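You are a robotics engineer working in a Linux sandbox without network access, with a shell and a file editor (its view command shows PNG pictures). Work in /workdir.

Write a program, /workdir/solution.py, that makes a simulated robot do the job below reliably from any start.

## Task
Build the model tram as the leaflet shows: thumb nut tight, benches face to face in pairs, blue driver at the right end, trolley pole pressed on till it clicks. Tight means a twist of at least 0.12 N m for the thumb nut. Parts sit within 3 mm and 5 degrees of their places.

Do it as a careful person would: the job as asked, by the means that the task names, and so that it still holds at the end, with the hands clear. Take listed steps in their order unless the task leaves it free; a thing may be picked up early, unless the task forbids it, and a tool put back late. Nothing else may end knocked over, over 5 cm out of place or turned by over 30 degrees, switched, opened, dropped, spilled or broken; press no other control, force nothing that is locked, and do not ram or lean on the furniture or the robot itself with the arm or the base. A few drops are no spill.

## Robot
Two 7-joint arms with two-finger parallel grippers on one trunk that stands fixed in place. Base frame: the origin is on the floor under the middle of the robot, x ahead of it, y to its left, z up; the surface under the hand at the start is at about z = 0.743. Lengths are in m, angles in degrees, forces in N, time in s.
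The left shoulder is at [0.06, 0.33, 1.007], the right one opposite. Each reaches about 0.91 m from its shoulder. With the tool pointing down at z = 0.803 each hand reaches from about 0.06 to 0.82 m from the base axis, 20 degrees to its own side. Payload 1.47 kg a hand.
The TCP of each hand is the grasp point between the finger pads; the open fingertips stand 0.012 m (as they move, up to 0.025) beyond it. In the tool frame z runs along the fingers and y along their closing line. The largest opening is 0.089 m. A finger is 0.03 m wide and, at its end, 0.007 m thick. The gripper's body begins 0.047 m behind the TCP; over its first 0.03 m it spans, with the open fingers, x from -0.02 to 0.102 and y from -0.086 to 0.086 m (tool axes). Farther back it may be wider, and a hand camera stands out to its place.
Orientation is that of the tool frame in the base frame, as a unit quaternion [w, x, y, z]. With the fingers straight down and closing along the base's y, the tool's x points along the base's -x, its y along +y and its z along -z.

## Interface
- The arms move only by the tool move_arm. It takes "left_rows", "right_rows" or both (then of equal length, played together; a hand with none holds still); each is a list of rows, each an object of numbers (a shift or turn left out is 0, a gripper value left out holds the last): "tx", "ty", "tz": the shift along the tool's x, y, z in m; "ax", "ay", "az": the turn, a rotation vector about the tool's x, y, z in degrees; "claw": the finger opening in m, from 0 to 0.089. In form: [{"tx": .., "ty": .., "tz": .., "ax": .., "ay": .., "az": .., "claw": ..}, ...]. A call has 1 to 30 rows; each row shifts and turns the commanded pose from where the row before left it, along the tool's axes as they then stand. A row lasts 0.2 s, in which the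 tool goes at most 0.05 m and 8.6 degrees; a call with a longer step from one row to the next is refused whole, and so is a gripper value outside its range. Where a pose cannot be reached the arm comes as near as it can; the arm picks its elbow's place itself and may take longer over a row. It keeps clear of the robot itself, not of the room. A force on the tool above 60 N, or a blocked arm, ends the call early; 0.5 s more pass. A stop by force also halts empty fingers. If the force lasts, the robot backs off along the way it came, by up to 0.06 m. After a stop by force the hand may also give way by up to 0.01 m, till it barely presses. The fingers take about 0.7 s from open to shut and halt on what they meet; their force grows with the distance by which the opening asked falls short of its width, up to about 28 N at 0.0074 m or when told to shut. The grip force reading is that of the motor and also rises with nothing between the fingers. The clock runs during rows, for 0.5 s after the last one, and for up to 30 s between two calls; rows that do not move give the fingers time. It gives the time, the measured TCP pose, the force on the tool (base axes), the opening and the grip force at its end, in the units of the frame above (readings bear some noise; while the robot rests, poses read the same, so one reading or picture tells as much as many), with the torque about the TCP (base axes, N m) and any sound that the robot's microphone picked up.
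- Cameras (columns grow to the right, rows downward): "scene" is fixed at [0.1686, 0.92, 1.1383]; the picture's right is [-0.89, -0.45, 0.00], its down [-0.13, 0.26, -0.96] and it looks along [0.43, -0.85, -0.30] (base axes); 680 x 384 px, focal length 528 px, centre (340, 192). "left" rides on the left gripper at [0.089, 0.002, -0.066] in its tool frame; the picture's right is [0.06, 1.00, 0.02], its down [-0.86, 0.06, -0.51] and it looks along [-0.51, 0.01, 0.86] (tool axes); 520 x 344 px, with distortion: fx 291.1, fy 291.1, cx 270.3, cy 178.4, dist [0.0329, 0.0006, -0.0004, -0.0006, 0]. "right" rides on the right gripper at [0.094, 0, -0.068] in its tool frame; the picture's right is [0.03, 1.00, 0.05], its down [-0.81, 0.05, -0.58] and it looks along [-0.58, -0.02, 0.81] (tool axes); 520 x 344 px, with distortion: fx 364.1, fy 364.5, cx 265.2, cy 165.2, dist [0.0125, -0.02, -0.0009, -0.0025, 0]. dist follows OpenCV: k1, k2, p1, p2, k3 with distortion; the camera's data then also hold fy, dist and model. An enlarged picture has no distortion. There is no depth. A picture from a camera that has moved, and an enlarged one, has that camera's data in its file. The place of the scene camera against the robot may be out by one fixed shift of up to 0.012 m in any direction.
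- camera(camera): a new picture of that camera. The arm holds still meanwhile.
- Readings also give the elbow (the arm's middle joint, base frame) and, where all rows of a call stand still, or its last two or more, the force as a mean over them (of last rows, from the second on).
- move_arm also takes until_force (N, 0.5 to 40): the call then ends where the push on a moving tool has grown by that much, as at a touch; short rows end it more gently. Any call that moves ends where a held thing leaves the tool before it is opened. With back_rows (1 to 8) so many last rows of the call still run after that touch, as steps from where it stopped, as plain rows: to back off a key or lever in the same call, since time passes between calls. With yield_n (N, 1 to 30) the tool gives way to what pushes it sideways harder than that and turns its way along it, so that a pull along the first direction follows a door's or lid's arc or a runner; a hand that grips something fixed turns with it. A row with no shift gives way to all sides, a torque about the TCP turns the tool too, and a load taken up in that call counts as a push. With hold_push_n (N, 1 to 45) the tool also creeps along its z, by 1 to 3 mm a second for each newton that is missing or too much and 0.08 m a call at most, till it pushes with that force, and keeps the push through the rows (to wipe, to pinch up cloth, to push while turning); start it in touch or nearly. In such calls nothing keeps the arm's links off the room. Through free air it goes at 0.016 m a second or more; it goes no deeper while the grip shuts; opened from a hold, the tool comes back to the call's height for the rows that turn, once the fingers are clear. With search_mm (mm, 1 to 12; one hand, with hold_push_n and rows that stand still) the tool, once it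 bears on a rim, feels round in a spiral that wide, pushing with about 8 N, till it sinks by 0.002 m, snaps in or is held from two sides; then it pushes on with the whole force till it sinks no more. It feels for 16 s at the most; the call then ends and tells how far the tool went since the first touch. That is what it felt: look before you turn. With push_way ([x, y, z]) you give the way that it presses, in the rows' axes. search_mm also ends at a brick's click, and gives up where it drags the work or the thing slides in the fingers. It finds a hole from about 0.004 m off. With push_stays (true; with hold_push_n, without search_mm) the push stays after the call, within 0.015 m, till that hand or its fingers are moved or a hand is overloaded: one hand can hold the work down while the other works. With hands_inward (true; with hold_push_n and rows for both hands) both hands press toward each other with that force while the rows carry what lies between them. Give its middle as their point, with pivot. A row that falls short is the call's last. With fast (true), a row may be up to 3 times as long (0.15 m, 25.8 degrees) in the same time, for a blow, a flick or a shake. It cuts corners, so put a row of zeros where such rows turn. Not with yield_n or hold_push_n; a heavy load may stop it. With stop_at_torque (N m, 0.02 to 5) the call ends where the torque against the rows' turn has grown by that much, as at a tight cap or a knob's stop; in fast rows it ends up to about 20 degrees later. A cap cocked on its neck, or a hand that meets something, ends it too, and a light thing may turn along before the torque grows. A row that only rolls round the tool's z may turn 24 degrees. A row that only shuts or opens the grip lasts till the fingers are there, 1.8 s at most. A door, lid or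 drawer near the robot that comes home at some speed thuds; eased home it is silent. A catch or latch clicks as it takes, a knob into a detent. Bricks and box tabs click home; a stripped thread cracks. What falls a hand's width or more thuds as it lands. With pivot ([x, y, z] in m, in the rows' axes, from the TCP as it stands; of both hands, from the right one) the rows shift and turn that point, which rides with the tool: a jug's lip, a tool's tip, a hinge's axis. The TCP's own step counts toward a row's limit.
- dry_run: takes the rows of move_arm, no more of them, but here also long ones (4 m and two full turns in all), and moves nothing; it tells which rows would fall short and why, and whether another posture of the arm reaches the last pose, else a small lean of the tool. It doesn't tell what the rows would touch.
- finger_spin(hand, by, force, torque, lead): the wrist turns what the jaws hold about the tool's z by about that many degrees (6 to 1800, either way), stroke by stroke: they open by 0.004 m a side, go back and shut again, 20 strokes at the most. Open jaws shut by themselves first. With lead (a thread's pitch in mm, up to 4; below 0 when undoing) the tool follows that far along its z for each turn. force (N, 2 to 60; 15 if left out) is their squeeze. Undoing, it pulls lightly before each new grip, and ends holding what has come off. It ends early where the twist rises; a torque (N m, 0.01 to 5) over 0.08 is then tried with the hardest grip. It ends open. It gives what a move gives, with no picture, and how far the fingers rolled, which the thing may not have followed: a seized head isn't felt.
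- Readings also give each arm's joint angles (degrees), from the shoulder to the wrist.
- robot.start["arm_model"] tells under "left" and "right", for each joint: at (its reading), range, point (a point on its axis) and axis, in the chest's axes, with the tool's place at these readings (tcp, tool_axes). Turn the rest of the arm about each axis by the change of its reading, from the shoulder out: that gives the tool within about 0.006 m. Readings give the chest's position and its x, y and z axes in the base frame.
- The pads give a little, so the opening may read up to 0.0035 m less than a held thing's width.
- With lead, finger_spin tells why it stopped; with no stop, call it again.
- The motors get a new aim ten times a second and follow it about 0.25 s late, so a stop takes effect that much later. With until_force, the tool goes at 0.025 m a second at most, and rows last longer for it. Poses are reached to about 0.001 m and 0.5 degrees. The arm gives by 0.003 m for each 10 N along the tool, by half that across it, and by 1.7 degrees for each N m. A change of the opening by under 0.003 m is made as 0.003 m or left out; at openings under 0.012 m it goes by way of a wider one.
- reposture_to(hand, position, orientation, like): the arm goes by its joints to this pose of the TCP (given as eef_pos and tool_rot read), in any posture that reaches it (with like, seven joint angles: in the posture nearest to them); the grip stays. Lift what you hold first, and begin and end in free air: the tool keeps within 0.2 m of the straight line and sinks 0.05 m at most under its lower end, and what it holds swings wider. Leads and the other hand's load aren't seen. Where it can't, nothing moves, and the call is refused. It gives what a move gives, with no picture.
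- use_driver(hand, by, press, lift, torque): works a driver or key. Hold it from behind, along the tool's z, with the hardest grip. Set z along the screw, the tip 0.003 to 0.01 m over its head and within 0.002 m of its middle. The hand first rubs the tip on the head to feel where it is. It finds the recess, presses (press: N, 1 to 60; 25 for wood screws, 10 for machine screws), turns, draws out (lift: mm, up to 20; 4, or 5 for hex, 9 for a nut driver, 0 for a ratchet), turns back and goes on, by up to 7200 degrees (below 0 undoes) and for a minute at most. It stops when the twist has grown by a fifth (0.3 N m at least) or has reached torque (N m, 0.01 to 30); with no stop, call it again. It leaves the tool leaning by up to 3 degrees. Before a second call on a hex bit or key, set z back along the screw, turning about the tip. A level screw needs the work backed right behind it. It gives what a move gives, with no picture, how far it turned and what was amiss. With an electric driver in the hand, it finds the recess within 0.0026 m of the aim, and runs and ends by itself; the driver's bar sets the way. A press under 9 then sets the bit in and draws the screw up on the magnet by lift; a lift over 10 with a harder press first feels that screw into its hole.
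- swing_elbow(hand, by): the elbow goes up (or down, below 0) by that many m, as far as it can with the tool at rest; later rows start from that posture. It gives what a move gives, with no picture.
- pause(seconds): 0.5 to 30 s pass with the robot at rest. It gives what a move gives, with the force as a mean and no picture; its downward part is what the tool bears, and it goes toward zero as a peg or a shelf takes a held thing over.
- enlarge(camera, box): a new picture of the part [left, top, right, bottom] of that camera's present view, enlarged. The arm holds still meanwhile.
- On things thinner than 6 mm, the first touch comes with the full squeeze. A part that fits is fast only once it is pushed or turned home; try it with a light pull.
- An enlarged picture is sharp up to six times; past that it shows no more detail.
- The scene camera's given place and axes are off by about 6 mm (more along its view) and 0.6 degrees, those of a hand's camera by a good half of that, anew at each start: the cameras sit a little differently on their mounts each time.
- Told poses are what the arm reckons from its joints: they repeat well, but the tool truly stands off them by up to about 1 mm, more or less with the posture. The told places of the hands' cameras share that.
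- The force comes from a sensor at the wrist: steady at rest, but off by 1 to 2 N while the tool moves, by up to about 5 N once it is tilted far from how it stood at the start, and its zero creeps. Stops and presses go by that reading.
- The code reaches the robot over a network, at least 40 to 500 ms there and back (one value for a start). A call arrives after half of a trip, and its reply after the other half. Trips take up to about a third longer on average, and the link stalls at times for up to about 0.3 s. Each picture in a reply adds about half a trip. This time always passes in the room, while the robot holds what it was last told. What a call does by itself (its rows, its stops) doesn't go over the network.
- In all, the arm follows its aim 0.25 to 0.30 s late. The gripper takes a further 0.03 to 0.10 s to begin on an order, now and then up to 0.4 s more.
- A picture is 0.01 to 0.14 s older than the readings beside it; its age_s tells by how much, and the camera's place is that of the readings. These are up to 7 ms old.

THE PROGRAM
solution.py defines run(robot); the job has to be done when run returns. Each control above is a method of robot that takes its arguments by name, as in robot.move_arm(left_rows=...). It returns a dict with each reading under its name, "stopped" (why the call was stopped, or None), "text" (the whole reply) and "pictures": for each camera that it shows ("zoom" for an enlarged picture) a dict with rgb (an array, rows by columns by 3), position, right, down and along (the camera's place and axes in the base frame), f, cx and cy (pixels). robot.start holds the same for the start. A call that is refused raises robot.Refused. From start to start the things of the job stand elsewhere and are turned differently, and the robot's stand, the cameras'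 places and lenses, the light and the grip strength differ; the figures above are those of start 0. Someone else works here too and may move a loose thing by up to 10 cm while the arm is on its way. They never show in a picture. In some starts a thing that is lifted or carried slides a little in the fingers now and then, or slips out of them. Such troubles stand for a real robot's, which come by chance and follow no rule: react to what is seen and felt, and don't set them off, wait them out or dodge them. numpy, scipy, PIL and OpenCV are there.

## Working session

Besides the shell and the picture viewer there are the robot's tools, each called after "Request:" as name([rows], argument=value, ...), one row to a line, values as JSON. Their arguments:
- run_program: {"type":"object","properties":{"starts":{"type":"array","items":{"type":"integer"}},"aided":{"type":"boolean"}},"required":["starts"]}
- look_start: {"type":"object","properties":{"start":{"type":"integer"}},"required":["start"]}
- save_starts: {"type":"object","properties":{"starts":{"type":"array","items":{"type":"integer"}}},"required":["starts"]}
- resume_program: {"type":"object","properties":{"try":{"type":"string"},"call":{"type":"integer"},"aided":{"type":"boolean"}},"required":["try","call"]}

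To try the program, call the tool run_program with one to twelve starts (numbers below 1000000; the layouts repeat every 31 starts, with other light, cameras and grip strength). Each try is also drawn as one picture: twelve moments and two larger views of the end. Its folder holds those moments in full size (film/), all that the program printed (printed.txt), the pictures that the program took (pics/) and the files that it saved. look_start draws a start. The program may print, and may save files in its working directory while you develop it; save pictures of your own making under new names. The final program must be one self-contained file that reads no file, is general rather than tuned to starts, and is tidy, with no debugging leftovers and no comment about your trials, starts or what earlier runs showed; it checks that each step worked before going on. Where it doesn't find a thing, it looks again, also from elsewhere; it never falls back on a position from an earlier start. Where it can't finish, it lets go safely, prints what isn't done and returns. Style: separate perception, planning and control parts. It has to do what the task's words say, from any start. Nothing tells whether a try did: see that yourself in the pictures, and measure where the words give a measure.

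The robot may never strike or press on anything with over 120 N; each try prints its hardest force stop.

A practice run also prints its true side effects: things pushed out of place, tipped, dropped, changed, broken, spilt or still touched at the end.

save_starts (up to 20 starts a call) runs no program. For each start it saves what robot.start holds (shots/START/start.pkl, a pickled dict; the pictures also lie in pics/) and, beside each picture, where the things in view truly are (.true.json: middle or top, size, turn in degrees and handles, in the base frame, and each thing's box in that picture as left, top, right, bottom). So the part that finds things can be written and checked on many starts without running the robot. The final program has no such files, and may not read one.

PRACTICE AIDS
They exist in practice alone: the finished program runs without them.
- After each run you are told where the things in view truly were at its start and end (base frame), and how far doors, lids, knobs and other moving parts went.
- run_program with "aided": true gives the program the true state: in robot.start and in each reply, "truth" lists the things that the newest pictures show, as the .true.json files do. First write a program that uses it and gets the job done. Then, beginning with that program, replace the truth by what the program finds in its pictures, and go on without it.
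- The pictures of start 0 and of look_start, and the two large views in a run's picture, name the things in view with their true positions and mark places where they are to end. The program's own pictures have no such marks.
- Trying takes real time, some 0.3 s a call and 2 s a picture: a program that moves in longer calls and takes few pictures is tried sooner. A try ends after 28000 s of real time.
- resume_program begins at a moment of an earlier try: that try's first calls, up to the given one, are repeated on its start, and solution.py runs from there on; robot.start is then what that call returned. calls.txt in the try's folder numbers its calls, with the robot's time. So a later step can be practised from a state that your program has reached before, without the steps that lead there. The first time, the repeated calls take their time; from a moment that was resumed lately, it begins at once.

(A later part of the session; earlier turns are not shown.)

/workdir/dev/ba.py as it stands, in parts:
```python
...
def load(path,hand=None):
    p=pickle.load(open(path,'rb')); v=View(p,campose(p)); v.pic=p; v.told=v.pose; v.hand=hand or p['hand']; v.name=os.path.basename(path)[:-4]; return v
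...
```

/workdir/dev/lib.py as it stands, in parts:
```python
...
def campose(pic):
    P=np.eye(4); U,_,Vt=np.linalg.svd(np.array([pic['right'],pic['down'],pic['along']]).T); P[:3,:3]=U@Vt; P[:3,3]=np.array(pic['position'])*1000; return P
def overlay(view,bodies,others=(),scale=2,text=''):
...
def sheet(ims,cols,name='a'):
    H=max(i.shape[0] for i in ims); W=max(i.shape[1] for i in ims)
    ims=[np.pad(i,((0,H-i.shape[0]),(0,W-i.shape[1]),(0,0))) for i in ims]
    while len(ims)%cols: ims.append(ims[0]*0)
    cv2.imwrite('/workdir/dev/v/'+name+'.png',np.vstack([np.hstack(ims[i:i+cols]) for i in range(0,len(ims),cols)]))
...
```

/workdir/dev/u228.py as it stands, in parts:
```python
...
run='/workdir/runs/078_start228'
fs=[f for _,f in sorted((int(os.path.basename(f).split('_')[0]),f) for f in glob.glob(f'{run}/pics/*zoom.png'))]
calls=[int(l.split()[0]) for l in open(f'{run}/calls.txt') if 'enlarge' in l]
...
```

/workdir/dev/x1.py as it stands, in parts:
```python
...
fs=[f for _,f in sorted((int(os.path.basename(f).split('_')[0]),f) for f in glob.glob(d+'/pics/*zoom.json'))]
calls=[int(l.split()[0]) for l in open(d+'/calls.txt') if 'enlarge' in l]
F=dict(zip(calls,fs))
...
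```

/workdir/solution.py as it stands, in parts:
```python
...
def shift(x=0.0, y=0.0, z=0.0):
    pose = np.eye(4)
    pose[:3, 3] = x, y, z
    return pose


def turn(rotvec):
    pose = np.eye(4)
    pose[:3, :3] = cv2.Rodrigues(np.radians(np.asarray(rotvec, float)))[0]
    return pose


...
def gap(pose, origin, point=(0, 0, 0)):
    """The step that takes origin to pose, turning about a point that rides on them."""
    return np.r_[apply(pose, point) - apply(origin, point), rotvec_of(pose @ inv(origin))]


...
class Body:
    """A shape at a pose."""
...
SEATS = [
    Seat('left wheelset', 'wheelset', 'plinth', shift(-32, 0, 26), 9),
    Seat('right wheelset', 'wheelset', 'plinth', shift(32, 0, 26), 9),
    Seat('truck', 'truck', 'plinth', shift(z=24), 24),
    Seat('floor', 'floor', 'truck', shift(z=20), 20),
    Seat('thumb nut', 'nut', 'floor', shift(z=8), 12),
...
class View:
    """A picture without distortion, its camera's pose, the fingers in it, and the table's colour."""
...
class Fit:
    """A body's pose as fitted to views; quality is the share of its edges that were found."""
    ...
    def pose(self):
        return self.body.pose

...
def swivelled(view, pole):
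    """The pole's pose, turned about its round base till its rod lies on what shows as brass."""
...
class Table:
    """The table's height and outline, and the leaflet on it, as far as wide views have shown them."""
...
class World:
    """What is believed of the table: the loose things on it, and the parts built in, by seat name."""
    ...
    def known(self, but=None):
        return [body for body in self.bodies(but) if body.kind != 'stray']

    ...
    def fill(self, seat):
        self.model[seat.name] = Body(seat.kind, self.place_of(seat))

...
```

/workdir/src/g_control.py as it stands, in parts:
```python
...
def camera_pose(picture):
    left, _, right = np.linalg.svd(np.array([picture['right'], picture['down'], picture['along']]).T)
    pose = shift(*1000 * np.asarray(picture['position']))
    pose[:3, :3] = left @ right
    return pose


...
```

Request:
run_program(starts=[241,245,246,247,248,249,250,251,252,253,254,255])

```text
start 241: the program ran to its end; ended at 2099 s after 1285 calls; force stops 0; side effects: none; picture: runs/095_start241/film.png
truly, at the start (base frame, m): cobbled plinth middle [0.692, 0.045, 0.763], turned -106.0 degrees; wheelset middle [0.729, -0.198, 0.742], turned 41.0 degrees; wheelset middle [0.598, -0.316, 0.742], turned 5.0 degrees; tram truck middle [0.534, 0.281, 0.744], turned -86.0 degrees; tram floor middle [0.488, 0.088, 0.735], turned -98.0 degrees; tram bench middle [0.509, -0.092, 0.745], turned 146.0 degrees; tram bench middle [0.633, -0.147, 0.745], turned -123.0 degrees; tram bench middle [0.623, 0.406, 0.745], turned -25.0 degrees; tram bench middle [0.528, -0.303, 0.745], turned 99.0 degrees; driver figure middle [0.676, -0.146, 0.751], turned -156.0 degrees; passenger figure middle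 [0.528, -0.149, 0.751], turned -81.0 degrees; tram side middle [0.609, 0.285, 0.763], turned -94.0 degrees; tram side middle [0.653, 0.282, 0.763], turned 86.0 degrees; tram cab middle [0.642, -0.391, 0.759], turned -95.0 degrees; tram cab middle [0.6, 0.111, 0.759], turned 4.0 degrees; tram roof middle [0.834, 0.366, 0.746], turned -55.0 degrees
truly, at the end (base frame, m): cobbled plinth middle [0.617, 0.038, 0.763], turned -93.0 degrees; wheelset middle [0.617, 0.07, 0.759], turned 88.0 degrees; tram truck middle [0.617, 0.038, 0.768], turned 88.0 degrees; tram floor middle [0.617, 0.038, 0.779], turned 88.0 degrees; tram bench middle [0.619, 0.092, 0.792], turned -92.0 degrees; tram bench middle [0.616, 0.014, 0.792], turned -92.0 degrees; tram bench middle [0.615, -0.015, 0.792], turned 88.0 degrees; tram bench middle [0.618, 0.062, 0.792], turned 88.0 degrees; driver figure middle [0.615, -0.035, 0.797], turned 94.0 degrees; passenger figure middle [0.62, 0.112, 0.797], turned -4.0 degrees; tram side middle [0.596, 0.039, 0.806], turned -92.0 degrees; tram side middle [0.638, 0.037, 0.806], turned 88.0 degrees; tram cab middle [0.614, -0.057, 0.806], turned -92.0 degrees; tram cab middle [0.621, 0.133, 0.806], turned 88.0 degrees; tram roof middle [0.618, 0.039, 0.843], turned -92.0 degrees; destination box middle [0.622, 0.133, 0.844], turned 88.0 degrees
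Setback: the side slipped out of the fingers
Setback: the cab does not sit right in the fingers
Setback: the roof slipped out of the fingers
Setback: the trolley pole points aside
The tram is built.

start 245: the program ran to its end; ended at 1741 s after 1130 calls; force stops 0; side effects: none; picture: runs/095_start245/film.png
truly, at the start (base frame, m): cobbled plinth middle [0.678, 0.186, 0.773], turned 95.0 degrees; wheelset middle [0.526, 0.024, 0.752], turned -2.0 degrees; wheelset middle [0.596, 0.346, 0.752], turned -31.0 degrees; tram truck middle [0.428, 0.692, 0.754], turned 168.0 degrees; tram floor middle [0.456, 0.187, 0.745], turned -75.0 degrees; tram bench middle [0.565, 0.638, 0.756], turned 32.0 degrees; tram bench middle [0.674, 0.002, 0.756], turned 134.0 degrees; tram bench middle [0.593, -0.168, 0.756], turned -95.0 degrees; tram bench middle [0.641, -0.031, 0.756], turned -70.0 degrees; driver figure middle [0.663, -0.067, 0.761], turned -131.0 degrees; passenger figure middle [0.692, -0.298, 0.761], turned -42.0 degrees; tram side middle [0.53, 0.489, 0.773], turned -82.0 degrees; tram side middle [0.574, 0.494, 0.773], turned 98.0 degrees; tram cab middle [0.564, 0.11, 0.769], turned -87.0 degrees; tram cab middle [0.738, -0.04, 0.769], turned -92.0 degrees; tram roof middle [0.809, 0.523, 0.757], turned -74.0 degrees
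truly, at the end (base frame, m): cobbled plinth middle [0.522, 0.079, 0.773], turned 96.0 degrees; wheelset middle [0.525, 0.047, 0.769], turned -85.0 degrees; tram truck middle [0.522, 0.078, 0.778], turned 95.0 degrees; tram floor middle [0.522, 0.079, 0.789], turned -85.0 degrees; tram bench middle [0.524, 0.055, 0.803], turned -85.0 degrees; tram bench middle [0.52, 0.102, 0.803], turned 95.0 degrees; tram bench middle [0.527, 0.025, 0.803], turned 95.0 degrees; tram bench middle [0.517, 0.132, 0.803], turned -85.0 degrees; driver figure middle [0.516, 0.152, 0.808], turned -43.0 degrees; passenger figure middle [0.529, 0.005, 0.808], turned -115.0 degrees; tram side middle [0.544, 0.08, 0.816], turned 95.0 degrees; tram side middle [0.502, 0.077, 0.816], turned -85.0 degrees; tram cab middle [0.513, 0.173, 0.816], turned 95.0 degrees; tram cab middle [0.532, -0.016, 0.816], turned -85.0 degrees; tram roof middle [0.523, 0.079, 0.854], turned 95.0 degrees; destination box middle [0.532, -0.014, 0.855], turned -85.0 degrees
Setback: the truck is not where it was
Setback: the trolley pole points aside
The tram is built.

start 246: the program ran to its end; ended at 1749 s after 1060 calls; force stops 0; side effects: none; picture: runs/095_start246/film.png
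truly, at the start (base frame, m): cobbled plinth middle [0.736, 0.001, 0.768], turned 2.0 degrees; wheelset middle [0.564, -0.211, 0.747], turned 125.0 degrees; wheelset middle [0.703, 0.466, 0.747], turned 22.0 degrees; tram truck middle [0.526, 0.14, 0.749], turned 157.0 degrees; tram floor middle [0.497, -0.027, 0.74], turned 77.0 degrees; tram bench middle [0.757, -0.262, 0.751], turned -36.0 degrees; tram bench middle [0.688, -0.115, 0.751], turned 10.0 degrees; tram bench middle [0.542, -0.35, 0.751], turned 7.0 degrees; tram bench middle [0.5, -0.251, 0.751], turned 63.0 degrees; driver figure middle [0.684, 0.384, 0.756], turned -10.0 degrees; passenger figure middle [0.503, -0.176, 0.756], turned 26.0 degrees; tram side middle [0.651, 0.179, 0.768], turned -69.0 degrees; tram side middle [0.692, 0.195, 0.768], turned 111.0 degrees; tram cab middle [0.824, -0.188, 0.764], turned 88.0 degrees; tram cab middle [0.6, -0.287, 0.764], turned -32.0 degrees; tram roof middle [0.921, 0.293, 0.752], turned 85.0 degrees
truly, at the end (base frame, m): cobbled plinth middle [0.581, 0.039, 0.768], turned -75.0 degrees; wheelset middle [0.574, 0.071, 0.764], turned -75.0 degrees; wheelset middle [0.59, 0.009, 0.764], turned -75.0 degrees; tram truck middle [0.581, 0.039, 0.773], turned 106.0 degrees; tram floor middle [0.581, 0.04, 0.784], turned -74.0 degrees; tram bench middle [0.595, -0.012, 0.798], turned 106.0 degrees; tram bench middle [0.574, 0.062, 0.798], turned 105.0 degrees; tram bench middle [0.566, 0.091, 0.798], turned -74.0 degrees; driver figure middle [0.601, -0.031, 0.803], turned -73.0 degrees; passenger figure middle [0.561, 0.11, 0.803], turned 141.0 degrees; tram side middle [0.601, 0.046, 0.811], turned 105.0 degrees; tram side middle [0.56, 0.034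, 0.811], turned -74.0 degrees; tram cab middle [0.555, 0.131, 0.811], turned 106.0 degrees; tram cab middle [0.606, -0.052, 0.811], turned -74.0 degrees; tram roof middle [0.58, 0.04, 0.849], turned 106.0 degrees; destination box middle [0.606, -0.05, 0.85], turned 106.0 degrees
Setback: the floor is not where it was
The tram is built.

start 247: the program ran to its end; ended at 1622 s after 1004 calls; force stops 0; side effects: none; picture: runs/095_start247/film.png
truly, at the start (base frame, m): cobbled plinth middle [0.704, 0.003, 0.769], turned 111.0 degrees; wheelset middle [0.695, -0.384, 0.748], turned -101.0 degrees; wheelset middle [0.594, -0.18, 0.748], turned -167.0 degrees; tram truck middle [0.489, 0.258, 0.75], turned 22.0 degrees; tram floor middle [0.551, 0.028, 0.741], turned -87.0 degrees; tram bench middle [0.632, 0.481, 0.751], turned -111.0 degrees; tram bench middle [0.51, -0.165, 0.751], turned -45.0 degrees; tram bench middle [0.664, -0.449, 0.751], turned -138.0 degrees; tram bench middle [0.526, -0.288, 0.751], turned 63.0 degrees; driver figure middle [0.472, -0.285, 0.757], turned 55.0 degrees; passenger figure middle [0.611, 0.213, 0.757], turned -102.0 degrees; tram side middle [0.597, 0.343, 0.769], turned -103.0 degrees; tram side middle [0.64, 0.333, 0.769], turned 77.0 degrees; tram cab middle [0.646, -0.168, 0.765], turned 180.0 degrees; tram cab middle [0.532, -0.212, 0.765], turned -174.0 degrees; tram roof middle [0.745, 0.293, 0.752], turned 90.0 degrees
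truly, at the end (base frame, m): cobbled plinth middle [0.579, 0.02, 0.769], turned 95.0 degrees; wheelset middle [0.576, 0.053, 0.765], turned -84.0 degrees; wheelset middle [0.583, -0.012, 0.765], turned -84.0 degrees; tram truck middle [0.579, 0.021, 0.774], turned -84.0 degrees; tram floor middle [0.579, 0.021, 0.785], turned -84.0 degrees; tram bench middle [0.576, 0.044, 0.798], turned 96.0 degrees; tram bench middle [0.573, 0.074, 0.798], turned -84.0 degrees; tram bench middle [0.584, -0.032, 0.798], turned 96.0 degrees; tram bench middle [0.581, -0.003, 0.798], turned -84.0 degrees; driver figure middle [0.572, 0.094, 0.804], turned 165.0 degrees; passenger figure middle [0.587, -0.052, 0.804], turned 142.0 degrees; tram side middle [0.6, 0.023, 0.812], turned 96.0 degrees; tram side middle [0.558, 0.019, 0.812], turned -84.0 degrees; tram cab middle [0.569, 0.116, 0.812], turned 96.0 degrees; tram cab middle [0.588, -0.074, 0.812], turned -84.0 degrees; tram roof middle [0.579, 0.021, 0.849], turned -84.0 degrees
Setback: the nut lies a little differently
The tram is built.

start 248: the program ran to its end; ended at 1826 s after 1077 calls; force stops 0; side effects: none; picture: runs/095_start248/film.png
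truly, at the start (base frame, m): cobbled plinth middle [0.716, -0.049, 0.775], turned -1.0 degrees; wheelset middle [0.514, 0.362, 0.754], turned -136.0 degrees; wheelset middle [0.527, -0.206, 0.754], turned -142.0 degrees; tram truck middle [0.543, 0.275, 0.756], turned -2.0 degrees; tram floor middle [0.513, 0.029, 0.747], turned -101.0 degrees; tram bench middle [0.804, -0.204, 0.758], turned -159.0 degrees; tram bench middle [0.669, 0.502, 0.758], turned -87.0 degrees; tram bench middle [0.454, -0.384, 0.758], turned -178.0 degrees; driver figure middle [0.451, -0.299, 0.763], turned 8.0 degrees; passenger figure middle [0.497, -0.113, 0.763], turned 60.0 degrees; tram side middle [0.67, 0.334, 0.775], turned -96.0 degrees; tram side middle [0.714, 0.33, 0.775], turned 84.0 degrees; tram cab middle [0.851, -0.333, 0.771], turned -18.0 degrees; tram cab middle [0.62, -0.392, 0.771], turned 81.0 degrees; tram roof middle [0.879, 0.366, 0.759], turned -7.0 degrees; destination box middle [0.69, -0.439, 0.752], turned 66.0 degrees
truly, at the end (base frame, m): cobbled plinth middle [0.58, 0.04, 0.775], turned -76.0 degrees; wheelset middle [0.573, 0.071, 0.771], turned 104.0 degrees; wheelset middle [0.588, 0.009, 0.771], turned 104.0 degrees; tram truck middle [0.581, 0.04, 0.78], turned -76.0 degrees; tram floor middle [0.581, 0.039, 0.791], turned 104.0 degrees; tram bench middle [0.576, 0.063, 0.805], turned 104.0 degrees; tram bench middle [0.568, 0.091, 0.805], turned -76.0 degrees; passenger figure middle [0.564, 0.112, 0.81], turned 151.0 degrees; tram side middle [0.56, 0.035, 0.818], turned -76.0 degrees; tram side middle [0.602, 0.045, 0.818], turned 104.0 degrees; tram cab middle [0.558, 0.132, 0.818], turned 104.0 degrees; tram cab middle [0.604, -0.053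, 0.818], turned -76.0 degrees; tram roof middle [0.581, 0.04, 0.856], turned -76.0 degrees; destination box middle [0.558, 0.132, 0.857], turned 104.0 degrees; destination box middle [0.603, -0.051, 0.857], turned 104.0 degrees; thumb nut middle [0.58, 0.04, 0.802], turned -42.0 degrees
Setback: the right arm has no way to its goal
The tram is built.

start 249: the program ran to its end; ended at 1769 s after 1102 calls; force stops 0; side effects: none; picture: runs/095_start249/film.png
truly, at the start (base frame, m): cobbled plinth middle [0.738, -0.174, 0.767], turned -98.0 degrees; wheelset middle [0.707, -0.585, 0.746], turned 94.0 degrees; wheelset middle [0.704, 0.384, 0.746], turned -79.0 degrees; tram truck middle [0.556, 0.065, 0.748], turned 177.0 degrees; tram floor middle [0.577, -0.11, 0.739], turned -89.0 degrees; tram bench middle [0.502, -0.304, 0.75], turned 2.0 degrees; tram bench middle [0.545, -0.32, 0.75], turned 129.0 degrees; tram bench middle [0.55, -0.463, 0.75], turned 143.0 degrees; tram bench middle [0.505, -0.458, 0.75], turned 151.0 degrees; driver figure middle [0.675, -0.342, 0.755], turned 127.0 degrees; passenger figure middle [0.481, -0.347, 0.755], turned -70.0 degrees; tram side middle [0.673, 0.178, 0.767], turned -97.0 degrees; tram side middle [0.717, 0.173, 0.767], turned 83.0 degrees; tram cab middle [0.618, -0.364, 0.763], turned -86.0 degrees; tram cab middle [0.562, -0.544, 0.763], turned 121.0 degrees; tram roof middle [0.882, 0.251, 0.751], turned 148.0 degrees
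truly, at the end (base frame, m): cobbled plinth middle [0.639, -0.141, 0.767], turned -83.0 degrees; wheelset middle [0.643, -0.172, 0.763], turned -83.0 degrees; tram truck middle [0.639, -0.141, 0.772], turned 97.0 degrees; tram floor middle [0.64, -0.14, 0.783], turned 97.0 degrees; tram bench middle [0.646, -0.194, 0.797], turned 97.0 degrees; tram bench middle [0.634, -0.087, 0.797], turned -83.0 degrees; tram bench middle [0.637, -0.116, 0.797], turned 97.0 degrees; tram bench middle [0.643, -0.164, 0.797], turned -83.0 degrees; driver figure middle [0.649, -0.214, 0.802], turned 28.0 degrees; passenger figure middle [0.631, -0.067, 0.802], turned 19.0 degrees; tram side middle [0.619, -0.143, 0.81], turned -83.0 degrees; tram side middle [0.661, -0.138, 0.81], turned 97.0 degrees; tram cab middle [0.651, -0.235, 0.81], turned -83.0 degrees; tram cab middle [0.629, -0.046, 0.81], turned 97.0 degrees; tram roof middle [0.64, -0.141, 0.848], turned 97.0 degrees; destination box middle [0.652, -0.234, 0.849], turned 97.0 degrees
Setback: the floor is not where it was
Setback: the nut lies a little differently
The tram is built.

start 250: the program ran to its end; ended at 1692 s after 1107 calls; force stops 0; side effects: none; picture: runs/095_start250/film.png
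truly, at the start (base frame, m): cobbled plinth middle [0.646, 0.052, 0.768], turned 126.0 degrees; wheelset middle [0.346, 0.359, 0.747], turned -34.0 degrees; wheelset middle [0.528, -0.208, 0.747], turned -83.0 degrees; tram truck middle [0.381, 0.205, 0.749], turned 96.0 degrees; tram floor middle [0.469, -0.01, 0.74], turned -92.0 degrees; tram bench middle [0.616, -0.132, 0.751], turned -180.0 degrees; tram bench middle [0.442, -0.297, 0.751], turned -147.0 degrees; tram bench middle [0.73, -0.196, 0.751], turned -140.0 degrees; tram bench middle [0.462, -0.441, 0.751], turned -156.0 degrees; driver figure middle [0.462, -0.166, 0.756], turned 82.0 degrees; passenger figure middle [0.416, -0.332, 0.756], turned 112.0 degrees; tram side middle [0.515, 0.268, 0.768], turned -59.0 degrees; tram side middle [0.552, 0.291, 0.768], turned 121.0 degrees; tram cab middle [0.385, -0.492, 0.764], turned 170.0 degrees; tram cab middle [0.651, -0.19, 0.764], turned 149.0 degrees; tram roof middle [0.779, 0.364, 0.752], turned -63.0 degrees
truly, at the end (base frame, m): cobbled plinth middle [0.602, 0.046, 0.768], turned 110.0 degrees; wheelset middle [0.613, 0.016, 0.764], turned -70.0 degrees; tram truck middle [0.602, 0.046, 0.773], turned -70.0 degrees; tram floor middle [0.602, 0.046, 0.784], turned -70.0 degrees; tram bench middle [0.61, 0.024, 0.798], turned -70.0 degrees; tram bench middle [0.584, 0.097, 0.798], turned -71.0 degrees; tram bench middle [0.62, -0.005, 0.798], turned 110.0 degrees; driver figure middle [0.578, 0.115, 0.803], turned -175.0 degrees; tram side middle [0.583, 0.039, 0.811], turned -70.0 degrees; tram side middle [0.622, 0.053, 0.811], turned 110.0 degrees; tram cab middle [0.635, -0.044, 0.811], turned -70.0 degrees; tram cab middle [0.57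, 0.136, 0.811], turned 110.0 degrees; tram roof middle [0.602, 0.047, 0.849], turned -71.0 degrees; destination box middle [0.634, -0.042, 0.85], turned 109.0 degrees; destination box middle [0.57, 0.135, 0.85], turned 110.0 degrees; trolley pole middle [0.611, 0.023, 0.881], turned 111.0 degrees
Setback: the bench slipped out of the fingers
Setback: the roof is not where it was
The tram is built.

start 251: the program ran to its end; ended at 2099 s after 1136 calls; force stops 0; side effects: none; picture: runs/095_start251/film.png
truly, at the start (base frame, m): cobbled plinth middle [0.716, 0.036, 0.764], turned -84.0 degrees; wheelset middle [0.706, 0.231, 0.743], turned 75.0 degrees; wheelset middle [0.603, -0.321, 0.743], turned 116.0 degrees; tram truck middle [0.411, 0.339, 0.745], turned -54.0 degrees; tram floor middle [0.488, 0.104, 0.736], turned 93.0 degrees; tram bench middle [0.398, -0.141, 0.746], turned 9.0 degrees; tram bench middle [0.399, -0.036, 0.746], turned -87.0 degrees; tram bench middle [0.548, -0.381, 0.746], turned 82.0 degrees; tram bench middle [0.44, -0.288, 0.746], turned 68.0 degrees; driver figure middle [0.447, -0.168, 0.751], turned -50.0 degrees; passenger figure middle [0.535, -0.045, 0.751], turned -173.0 degrees; tram side middle [0.519, 0.35, 0.764], turned -69.0 degrees; tram side middle [0.56, 0.366, 0.764], turned 111.0 degrees; tram cab middle [0.499, -0.252, 0.76], turned -141.0 degrees; tram cab middle [0.431, -0.234, 0.76], turned -120.0 degrees; tram roof middle [0.674, 0.401, 0.747], turned 84.0 degrees
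truly, at the end (base frame, m): cobbled plinth middle [0.6, 0.1, 0.764], turned -84.0 degrees; wheelset middle [0.597, 0.132, 0.76], turned -84.0 degrees; tram truck middle [0.6, 0.1, 0.769], turned 97.0 degrees; tram floor middle [0.6, 0.1, 0.78], turned -83.0 degrees; tram bench middle [0.593, 0.153, 0.793], turned -83.0 degrees; tram bench middle [0.597, 0.124, 0.793], turned 97.0 degrees; tram bench middle [0.603, 0.076, 0.793], turned -83.0 degrees; tram bench middle [0.607, 0.046, 0.793], turned 97.0 degrees; driver figure middle [0.609, 0.026, 0.798], turned -149.0 degrees; passenger figure middle [0.59, 0.174, 0.798], turned 161.0 degrees; tram side middle [0.579, 0.097, 0.807], turned -83.0 degrees; tram side middle [0.621, 0.102, 0.807], turned 97.0 degrees; tram cab middle [0.611, 0.005, 0.807], turned -83.0 degrees; tram cab middle [0.589, 0.194, 0.807], turned 97.0 degrees; tram roof middle [0.6, 0.099, 0.844], turned -83.0 degrees; destination box middle [0.611, 0.005, 0.845], turned 96.0 degrees
Setback: the nut is not where it was
Setback: the pole slipped out of the fingers
The tram is built.

start 252: the program ran to its end; ended at 1743 s after 1080 calls; force stops 0; side effects: none; picture: runs/095_start252/film.png
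truly, at the start (base frame, m): cobbled plinth middle [0.609, -0.002, 0.772], turned 78.0 degrees; wheelset middle [0.758, 0.323, 0.751], turned 158.0 degrees; wheelset middle [0.481, -0.238, 0.751], turned 98.0 degrees; tram truck middle [0.428, 0.285, 0.753], turned -99.0 degrees; tram floor middle [0.41, 0.018, 0.744], turned -90.0 degrees; tram bench middle [0.371, -0.391, 0.754], turned -167.0 degrees; tram bench middle [0.486, -0.074, 0.754], turned -1.0 degrees; tram bench middle [0.614, -0.362, 0.754], turned -112.0 degrees; tram bench middle [0.478, -0.412, 0.754], turned 168.0 degrees; driver figure middle [0.436, -0.196, 0.76], turned 121.0 degrees; passenger figure middle [0.554, 0.479, 0.76], turned 165.0 degrees; tram side middle [0.531, 0.309, 0.772], turned -97.0 degrees; tram side middle [0.575, 0.304, 0.772], turned 83.0 degrees; tram cab middle [0.524, -0.315, 0.768], turned 173.0 degrees; tram cab middle [0.681, -0.192, 0.768], turned 55.0 degrees; tram roof middle [0.666, 0.43, 0.755], turned -69.0 degrees
truly, at the end (base frame, m): cobbled plinth middle [0.611, -0.001, 0.772], turned 78.0 degrees; wheelset middle [0.604, -0.033, 0.768], turned 78.0 degrees; tram truck middle [0.611, -0.001, 0.777], turned -102.0 degrees; tram floor middle [0.611, -0.001, 0.788], turned 78.0 degrees; tram bench middle [0.606, -0.025, 0.801], turned -102.0 degrees; tram bench middle [0.6, -0.053, 0.801], turned 78.0 degrees; driver figure middle [0.627, 0.071, 0.806], turned -166.0 degrees; passenger figure middle [0.597, -0.073, 0.806], turned 51.0 degrees; tram side middle [0.632, -0.006, 0.815], turned 78.0 degrees; tram side middle [0.59, 0.003, 0.815], turned -102.0 degrees; tram cab middle [0.631, 0.092, 0.815], turned 78.0 degrees; tram cab middle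 [0.592, -0.095, 0.815], turned -102.0 degrees; tram roof middle [0.612, -0.002, 0.852], turned -102.0 degrees; destination box middle [0.632, 0.089, 0.853], turned 78.0 degrees; destination box middle [0.593, -0.095, 0.853], turned -102.0 degrees; thumb nut middle [0.611, -0.001, 0.798], turned -86.0 degrees
Setback: the fingers did not close on the floor
Setback: the floor does not sit right in the fingers
Setback: the nut lies a little differently
The tram is built.

start 253: the program ran to its end; ended at 2224 s after 1434 calls; force stops 0; side effects: none; picture: runs/095_start253/film.png
truly, at the start (base frame, m): cobbled plinth middle [0.622, 0.175, 0.766], turned 16.0 degrees; wheelset middle [0.563, -0.242, 0.745], turned -34.0 degrees; wheelset middle [0.368, 0.369, 0.745], turned 51.0 degrees; tram truck middle [0.614, 0.349, 0.747], turned 143.0 degrees; tram floor middle [0.435, 0.317, 0.738], turned -102.0 degrees; tram bench middle [0.505, 0.048, 0.748], turned 38.0 degrees; tram bench middle [0.469, -0.072, 0.748], turned -99.0 degrees; tram bench middle [0.406, -0.106, 0.748], turned 158.0 degrees; tram bench middle [0.8, -0.073, 0.748], turned -26.0 degrees; driver figure middle [0.486, -0.124, 0.753], turned 92.0 degrees; passenger figure middle [0.681, -0.251, 0.753], turned 93.0 degrees; tram side middle [0.556, 0.509, 0.766], turned -97.0 degrees; tram side middle [0.6, 0.504, 0.766], turned 83.0 degrees; tram cab middle [0.616, -0.031, 0.762], turned 88.0 degrees; tram cab middle [0.459, -0.264, 0.762], turned 111.0 degrees; tram roof middle [0.583, 0.663, 0.749], turned 6.0 degrees
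truly, at the end (base frame, m): cobbled plinth middle [0.517, 0.057, 0.766], turned 76.0 degrees; wheelset middle [0.526, 0.089, 0.762], turned 76.0 degrees; tram truck middle [0.518, 0.057, 0.771], turned -104.0 degrees; tram floor middle [0.518, 0.057, 0.782], turned -104.0 degrees; tram bench middle [0.531, 0.109, 0.795], turned -104.0 degrees; tram side middle [0.498, 0.063, 0.809], turned -104.0 degrees; tram side middle [0.539, 0.053, 0.809], turned 76.0 degrees; tram cab middle [0.496, -0.035, 0.809], turned -104.0 degrees; tram cab middle [0.541, 0.15, 0.809], turned 76.0 degrees; tram roof middle [0.519, 0.057, 0.846], turned 76.0 degrees; destination box middle [0.541, 0.148, 0.847], turned -104.0 degrees; destination box middle [0.496, -0.035, 0.847], turned -104.0 degrees; trolley pole middle [0.513, 0.032, 0.878], turned 76.0 degrees; wheel rest middle [0.412, 0.551, 0.738], turned -106.0 degrees; wall holder middle [0.578, 0.507, 0.738], turned -97.0 degrees; pole rest middle [0.726, -0.107, 0.741], turned -140.0 degrees
Setback: the floor slipped out of the fingers
Setback: the floor slipped out of the fingers
Setback: the floor is not where it was
Setback: the nut slipped out of the fingers
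Setback: the driver slipped out of the fingers
Setback: the side slipped out of the fingers
Setback: the box slipped out of the fingers
The tram is built.

start 254: the program ran to its end; ended at 1662 s after 987 calls; force stops 0; side effects: none; picture: runs/095_start254/film.png
truly, at the start (base frame, m): cobbled plinth middle [0.671, 0.017, 0.779], turned 129.0 degrees; wheelset middle [0.553, -0.327, 0.758], turned 141.0 degrees; wheelset middle [0.466, -0.238, 0.758], turned -96.0 degrees; tram truck middle [0.486, 0.225, 0.76], turned -45.0 degrees; tram floor middle [0.453, 0.041, 0.751], turned -96.0 degrees; tram bench middle [0.551, -0.418, 0.761], turned 98.0 degrees; tram bench middle [0.613, 0.443, 0.761], turned 123.0 degrees; tram bench middle [0.521, -0.279, 0.761], turned -100.0 degrees; tram bench middle [0.441, -0.186, 0.761], turned -87.0 degrees; driver figure middle [0.686, -0.25, 0.766], turned -170.0 degrees; passenger figure middle [0.403, -0.264, 0.766], turned 9.0 degrees; tram side middle [0.599, 0.271, 0.779], turned -89.0 degrees; tram side middle [0.643, 0.272, 0.779], turned 91.0 degrees; tram cab middle [0.562, -0.208, 0.775], turned -32.0 degrees; tram cab middle [0.5, -0.368, 0.775], turned -26.0 degrees; tram roof middle [0.734, 0.31, 0.762], turned -91.0 degrees
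truly, at the end (base frame, m): cobbled plinth middle [0.583, -0.022, 0.779], turned 83.0 degrees; tram truck middle [0.584, -0.021, 0.784], turned 82.0 degrees; tram floor middle [0.584, -0.022, 0.795], turned -98.0 degrees; tram bench middle [0.576, -0.075, 0.808], turned 82.0 degrees; tram bench middle [0.581, -0.045, 0.808], turned -98.0 degrees; tram bench middle [0.587, 0.002, 0.808], turned 82.0 degrees; tram bench middle [0.591, 0.032, 0.808], turned -98.0 degrees; driver figure middle [0.594, 0.051, 0.813], turned -105.0 degrees; passenger figure middle [0.573, -0.094, 0.813], turned -92.0 degrees; tram side middle [0.605, -0.024, 0.822], turned 82.0 degrees; tram side middle [0.563, -0.018, 0.822], turned -98.0 degrees; tram cab middle [0.571, -0.115, 0.822], turned -98.0 degrees; tram cab middle [0.597, 0.073, 0.822], turned 82.0 degrees; tram roof middle [0.583, -0.022, 0.859], turned -98.0 degrees; destination box middle [0.596, 0.072, 0.86], turned 82.0 degrees; destination box middle [0.57, -0.115, 0.86], turned -98.0 degrees
The tram is built.

start 255: the program ran to its end; ended at 2114 s after 1300 calls; force stops 0; side effects: none; picture: runs/095_start255/film.png
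truly, at the start (base frame, m): cobbled plinth middle [0.623, -0.021, 0.78], turned -79.0 degrees; wheelset middle [0.61, -0.36, 0.759], turned 125.0 degrees; wheelset middle [0.425, -0.472, 0.759], turned -81.0 degrees; tram truck middle [0.483, 0.136, 0.761], turned -18.0 degrees; tram floor middle [0.462, -0.069, 0.752], turned 80.0 degrees; tram bench middle [0.442, 0.234, 0.763], turned 89.0 degrees; tram bench middle [0.601, -0.266, 0.763], turned -142.0 degrees; tram bench middle [0.48, -0.342, 0.763], turned 11.0 degrees; tram bench middle [0.445, 0.514, 0.763], turned -92.0 degrees; driver figure middle [0.663, -0.269, 0.768], turned -105.0 degrees; passenger figure middle [0.539, -0.187, 0.768], turned -116.0 degrees; tram side middle [0.52, 0.32, 0.78], turned -72.0 degrees; tram side middle [0.562, 0.334, 0.78], turned 108.0 degrees; tram cab middle [0.439, -0.375, 0.776], turned -61.0 degrees; tram cab middle [0.571, -0.525, 0.776], turned -117.0 degrees; tram roof middle [0.772, 0.347, 0.764], turned 81.0 degrees
truly, at the end (base frame, m): cobbled plinth middle [0.619, -0.018, 0.78], turned -79.0 degrees; tram truck middle [0.619, -0.019, 0.785], turned -79.0 degrees; tram floor middle [0.619, -0.018, 0.796], turned 101.0 degrees; tram bench middle [0.624, -0.042, 0.81], turned -79.0 degrees; tram bench middle [0.609, 0.034, 0.81], turned -79.0 degrees; tram bench middle [0.629, -0.071, 0.81], turned 101.0 degrees; tram bench middle [0.615, 0.006, 0.81], turned 101.0 degrees; driver figure middle [0.632, -0.091, 0.815], turned 158.0 degrees; passenger figure middle [0.605, 0.055, 0.815], turned -96.0 degrees; tram side middle [0.598, -0.022, 0.823], turned -79.0 degrees; tram side middle [0.64, -0.014, 0.823], turned 101.0 degrees; tram cab middle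 [0.6, 0.075, 0.823], turned 101.0 degrees; tram cab middle [0.636, -0.112, 0.823], turned -79.0 degrees; tram roof middle [0.618, -0.018, 0.861], turned -79.0 degrees; destination box middle [0.6, 0.074, 0.862], turned 101.0 degrees; destination box middle [0.636, -0.111, 0.862], turned 101.0 degrees
Setback: the wheelset slipped out of the fingers
Setback: the wheelset slipped out of the fingers
Setback: the side slipped out of the fingers
Setback: the fingers did not close on the side
The tram is built.
```

```bash
cd /workdir/dev && cat > y1.py <<'E'
import glob,os,cv2,json,numpy as np
P={241:(617,38,763,-93),245:(522,79,773,96),246:(581,39,768,-75),247:(579,20,769,95),248:(580,40,775,-76),249:(639,-141,767,-83),250:(602,46,768,110),251:(600,100,764,-84),252:(611,-1,772,78),253:(517,57,766,76),254:(583,-22,779,83),255:(619,-18,780,-79)}
def warp(f,p,z,S=2.2,L=120,Wd=50):
    j=json.load(open(f[:-3]+'json')); im=cv2.imread(f); a=np.radians(p[3])
    u,v=np.meshgrid(np.arange(-L,L,1/S),-np.arange(-Wd,Wd,1/S))
    X=np.stack([p[0]+u*np.cos(a)-v*np.sin(a),p[1]+u*np.sin(a)+v*np.cos(a),u*0+p[2]+z],-1)-1000*np.array(j['position'])
    d=X@j['along']; x=(X@j['right']/d*j['f']+j['cx']).astype('f4'); y=(X@j['down']/d*j['f']+j['cy']).astype('f4')
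    cov=((x>0)&(x<im.shape[1])&(y>0)&(y<im.shape[0]))[:,:][(abs(u)<100)&(abs(v)<20)].mean()
    return (255*(cv2.remap(im,x,y,cv2.INTER_CUBIC)/255.)**.65).astype('u1'),cov,j['f']/d.mean()
A=[];B=[]
for s,p in P.items():
    d=f'/workdir/runs/095_start{s}'
    fs=[f for _,f in sorted((int(os.path.basename(f).split('_')[0]),f) for f in glob.glob(d+'/pics/*zoom.png'))]
    calls=[int(l.split()[0]) for l in open(d+'/calls.txt') if 'enlarge' in l]
    k=max(i for i in range(len(calls)-9) if calls[i+9]-calls[i]==9 and calls[i]-calls[i-1]>1)
    im=warp(fs[k],p,35)[0]; cv2.putText(im,f'{s} call {calls[k]}/{calls[-1]}',(4,16),0,.55,(255,255,255),2); A.append(im)
    im=next(w[0] for w in (warp(f,p,85) for f in fs[::-1]) if w[1]>.99); cv2.putText(im,f'{s}',(4,16),0,.55,(255,255,255),2); B.append(im)
for n,I in (('a',A),('b',B)): cv2.imwrite(f'v/{n}.png',np.vstack([np.hstack(I[i:i+3]) for i in range(0,12,3)]))
E
python3 y1.py
```

```text
(no output)
```

View /workdir/dev/v/a.png

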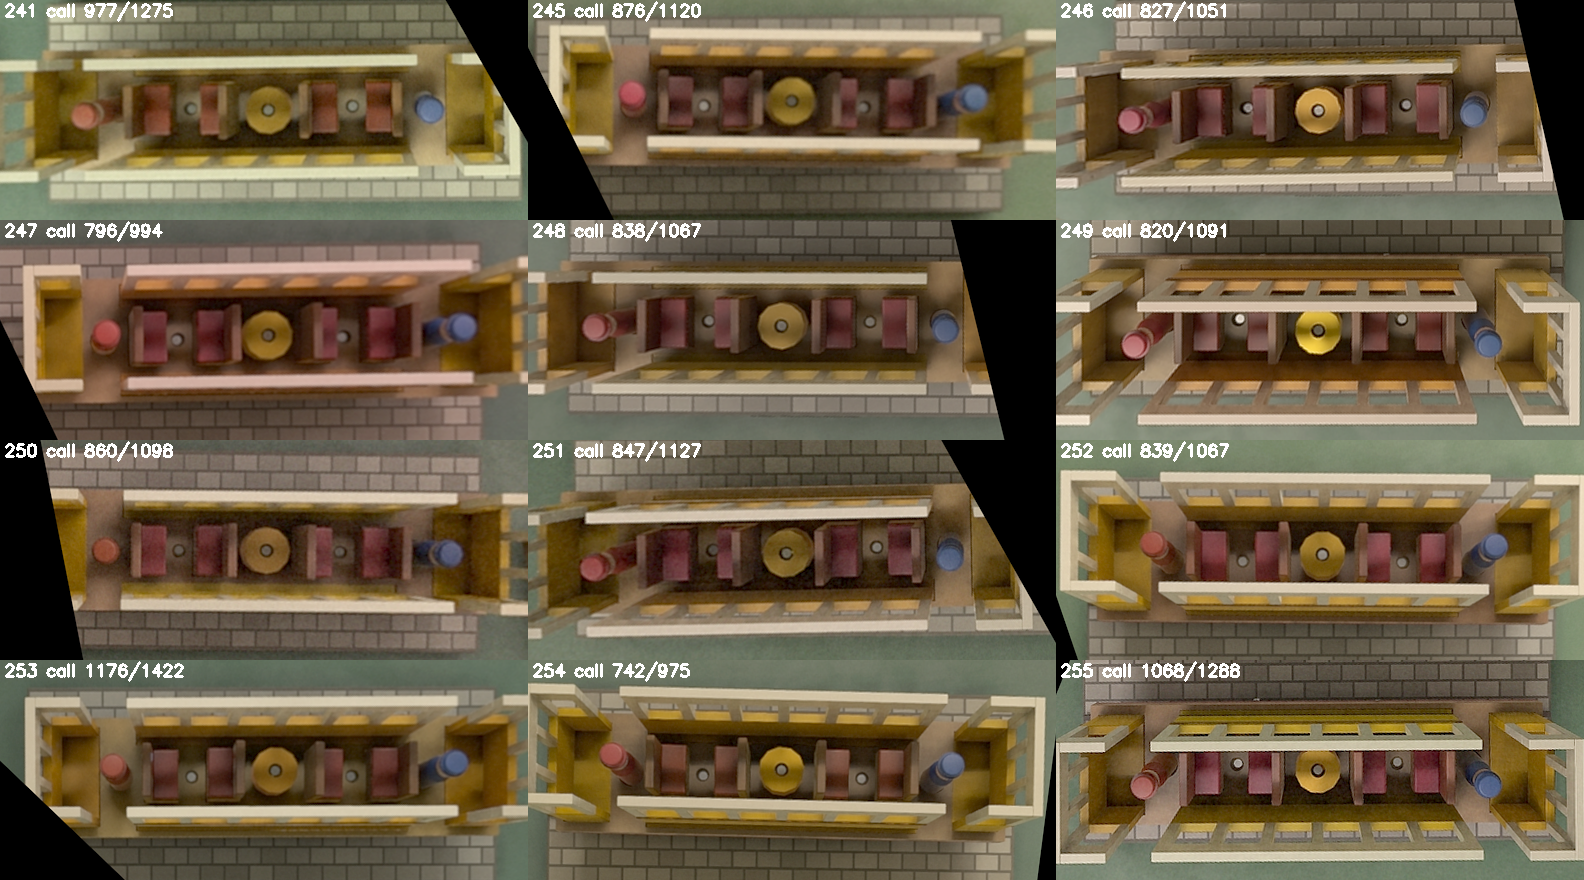

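View /workdir/dev/v/b.png

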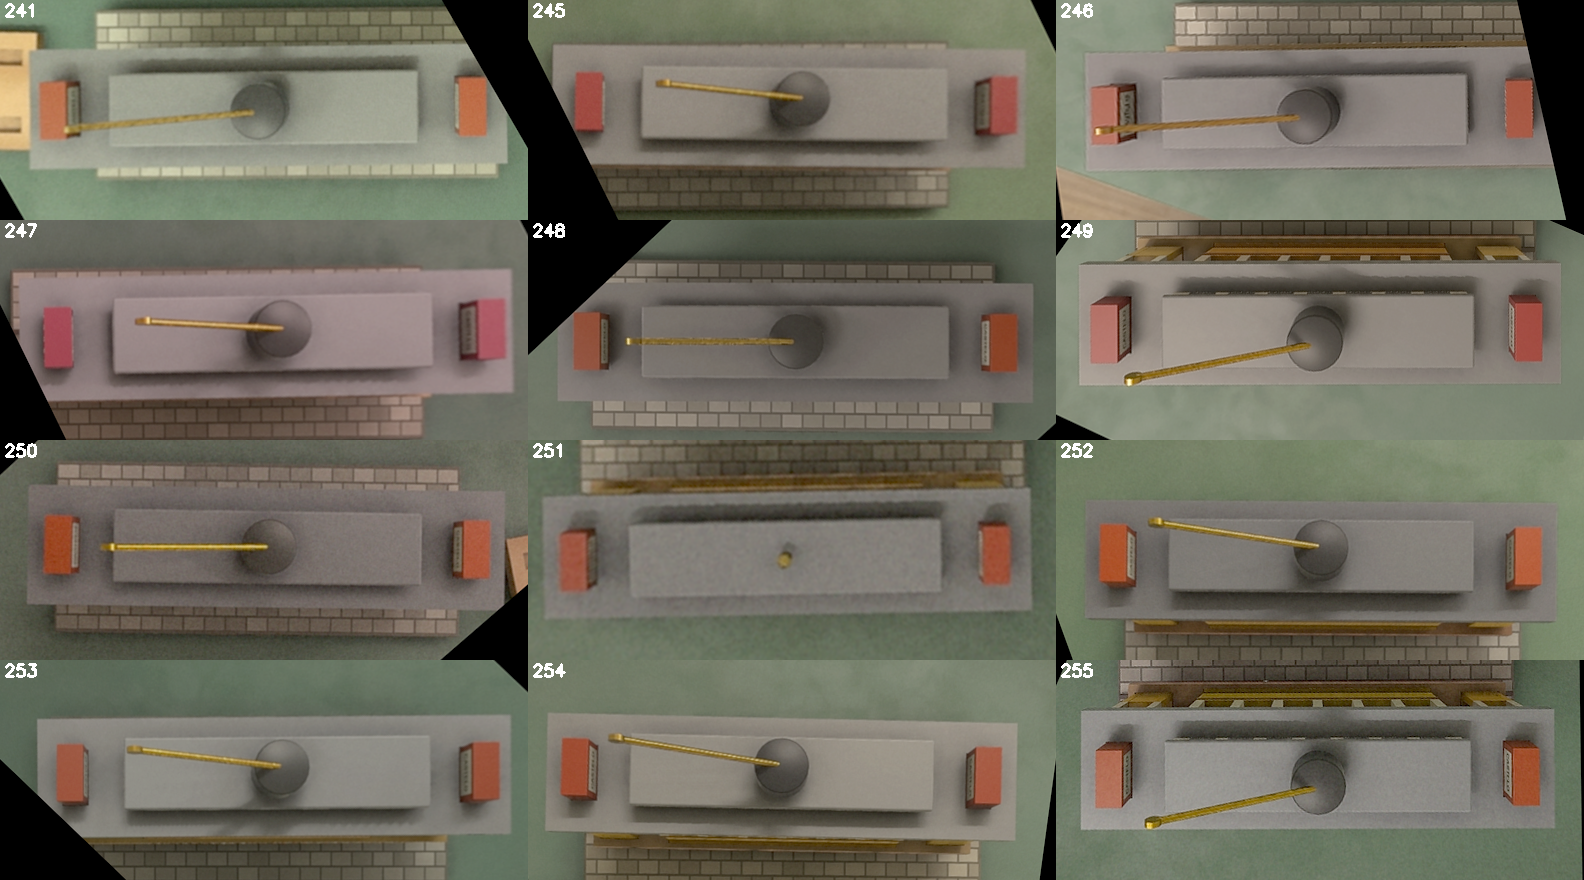

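```bash
cd /workdir/dev && grep -n "def swivelled" -A 12 ../src/*.py | cut -d- -f3-; cat > y2.py <<'E'
from lib import *
import json
P={241:(617,38,763,-93),245:(522,79,773,96),246:(581,39,768,-75),247:(579,20,769,95),248:(580,40,775,-76),249:(639,-141,767,-83),250:(602,46,768,110),251:(600,100,764,-84),252:(611,-1,772,78),253:(517,57,766,76),254:(583,-22,779,83),255:(619,-18,780,-79)}
ims=[]
for s,p in P.items():
    d=f'/workdir/runs/095_start{s}'
    fs=[f for _,f in sorted((int(os.path.basename(f).split('_')[0]),f) for f in glob.glob(d+'/pics/*zoom.json'))]
    calls=[int(l.split()[0]) for l in open(d+'/calls.txt') if 'enlarge' in l]
    k=max(i for i in range(1,len(calls)) if calls[i]-calls[i-1]>1)
    j=json.load(open(fs[k])); j['rgb']=cv2.imread(fs[k][:-4]+'png')[...,::-1].copy(); C=campose(j); v=View(j,C,[])
    w=World(Table(p[2]-32.)); w.model['plinth']=Body('plinth',shift(p[0],p[1],p[2]-32)@turn(Z*p[3]))
    for q in SEATS: w.fill(q)
    roof=w.model['roof']; f=Fit(roof,[v],w.known(roof),np.array([5,5,2,.05,.05,1.]),6); f=Fit(f.body,[v],w.known(roof),np.array([5,5,2,.05,.05,1.]),2)
    v.pose=roof.pose@inv(f.pose)@v.pose; pole=w.model[SEATS[-1].name]; r=swivelled(v,pole)
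    print(s,'call',calls[k],'roof q',round(f.quality,2),'pole heading off',round(gap(r,pole.pose)[5],1))
    ims.append(cv2.resize(overlay(v,[pole],scale=1,text=str(s)),(400,267),interpolation=cv2.INTER_AREA))
sheet(ims,4)
E
python3 y2.py; cd ..; cmp solution.py /tmp/solution_093.py && echo same; head -22 solution.py; grep -n "def press_on" -A 22 solution.py | cut -d- -f2-; grep -niE "#.*(trial|start [0-9]|earlier run|tried)|open\(|pickle|imwrite|truth" solution.py
```

```text
../src/d_detect.py:320:def swivelled(view, pole):
    """The pole's pose, turned about its round base till its rod lies on what shows as brass."""
    poses = np.array([pole.pose @ turn(Z * angle) for angle in np.arange(-20, 20, 0.25)])
    pixels = view.project(apply_each(poses @ POLE_ROD, np.outer(range(6, 66), Z)))
    red, _, blue = np.moveaxis(np.log(view.soft + 4), -1, 0)
    brass = cv2.GaussianBlur(np.clip(5 * (red - blue) - 1, 0, 1), (0, 0), 0.8 / view.pixel_size(pole.middle))
    sums = view.sample(pixels, brass)[:, view.shows(pixels, 6).all(0)].sum(1)
    return poses[sums.argmax()] if sums.max() > 2 + np.median(sums) else pole.pose


def straight_edge(points):
    """The frame in the middle of the longest line of points across the robot's front."""
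    def lined_up(yaw):
241 call 1271 roof q 0.89 pole heading off 1.5
245 call 1116 roof q 0.8 pole heading off 0.3
246 call 1047 roof q 0.9 pole heading off -2.0
247 call 990 roof q 0.81 pole heading off 0.5
248 call 1063 roof q 0.89 pole heading off 0.5
249 call 1087 roof q 0.81 pole heading off -0.7
250 call 1094 roof q 0.88 pole heading off 2.0
251 call 1123 roof q 0.89 pole heading off 1.3
252 call 1063 roof q 0.81 pole heading off 0.7
253 call 1418 roof q 0.85 pole heading off -0.2
254 call 971 roof q 0.86 pole heading off -0.8
255 call 1284 roof q 0.76 pole heading off -0.5
same
"""Builds the model tram of the leaflet with two arms and their hand cameras.

Lengths are in mm and angles in degrees; poses are 4 x 4 matrices in the base frame.
The parts: geometry, the kit's shapes, perception, planning, control, and the job itself.
"""
import contextlib
import functools
import heapq
import itertools
import re
from dataclasses import dataclass, replace

import cv2
import numpy as np
from numpy.linalg import inv
from scipy.ndimage import grey_closing, maximum_filter1d
from scipy.optimize import least_squares
from scipy.spatial import ConvexHull
from scipy.spatial.transform import Rotation


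# ======================================================================================
3243:    def press_on(self, seat):
        """Presses the pole with the fingertips astride its rod, and tells whether it has clicked."""
        if self.rig.clicked:
            return True
        top = self.world.place_of(seat) @ shift(z=POLE_BASE_HEIGHT + tip_length(self.ASTRIDE))
        tools = np.array([top @ turn(Z * flip) @ DOWN for flip in (0, 180)])
        arms = list(self.rig.arms.values())
        costs = np.array([[Posture(tool, arm.side).strain + norm(gap(tool, arm.pose)) / 100 for tool in tools]
                          for arm in arms])
        which, flip = np.unravel_index(costs.argmin(), costs.shape)
        arm, tool = self.rig.use(arms[which].side), tools[flip]
        self.rig.reach(arm, tool @ BACKED_OFF)
        arm.settle(shift(z=20) @ tool, 2)
        arm.set_opening(self.ASTRIDE)
        if not arm.feel(shift(z=-8) @ tool, 1.5):
            raise Setback('the trolley pole was not felt')
        arm.press_till_click((12, 20, 28, 36, 45, 45))
        self._back_off(arm)
        return self.rig.clicked


# ======================================================================================
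# The job
1980:        return itertools.islice((plan for plan in by_cost(plans) if self._is_open(plan.goal)), 3)
1989:    def _is_open(self, pose):
```

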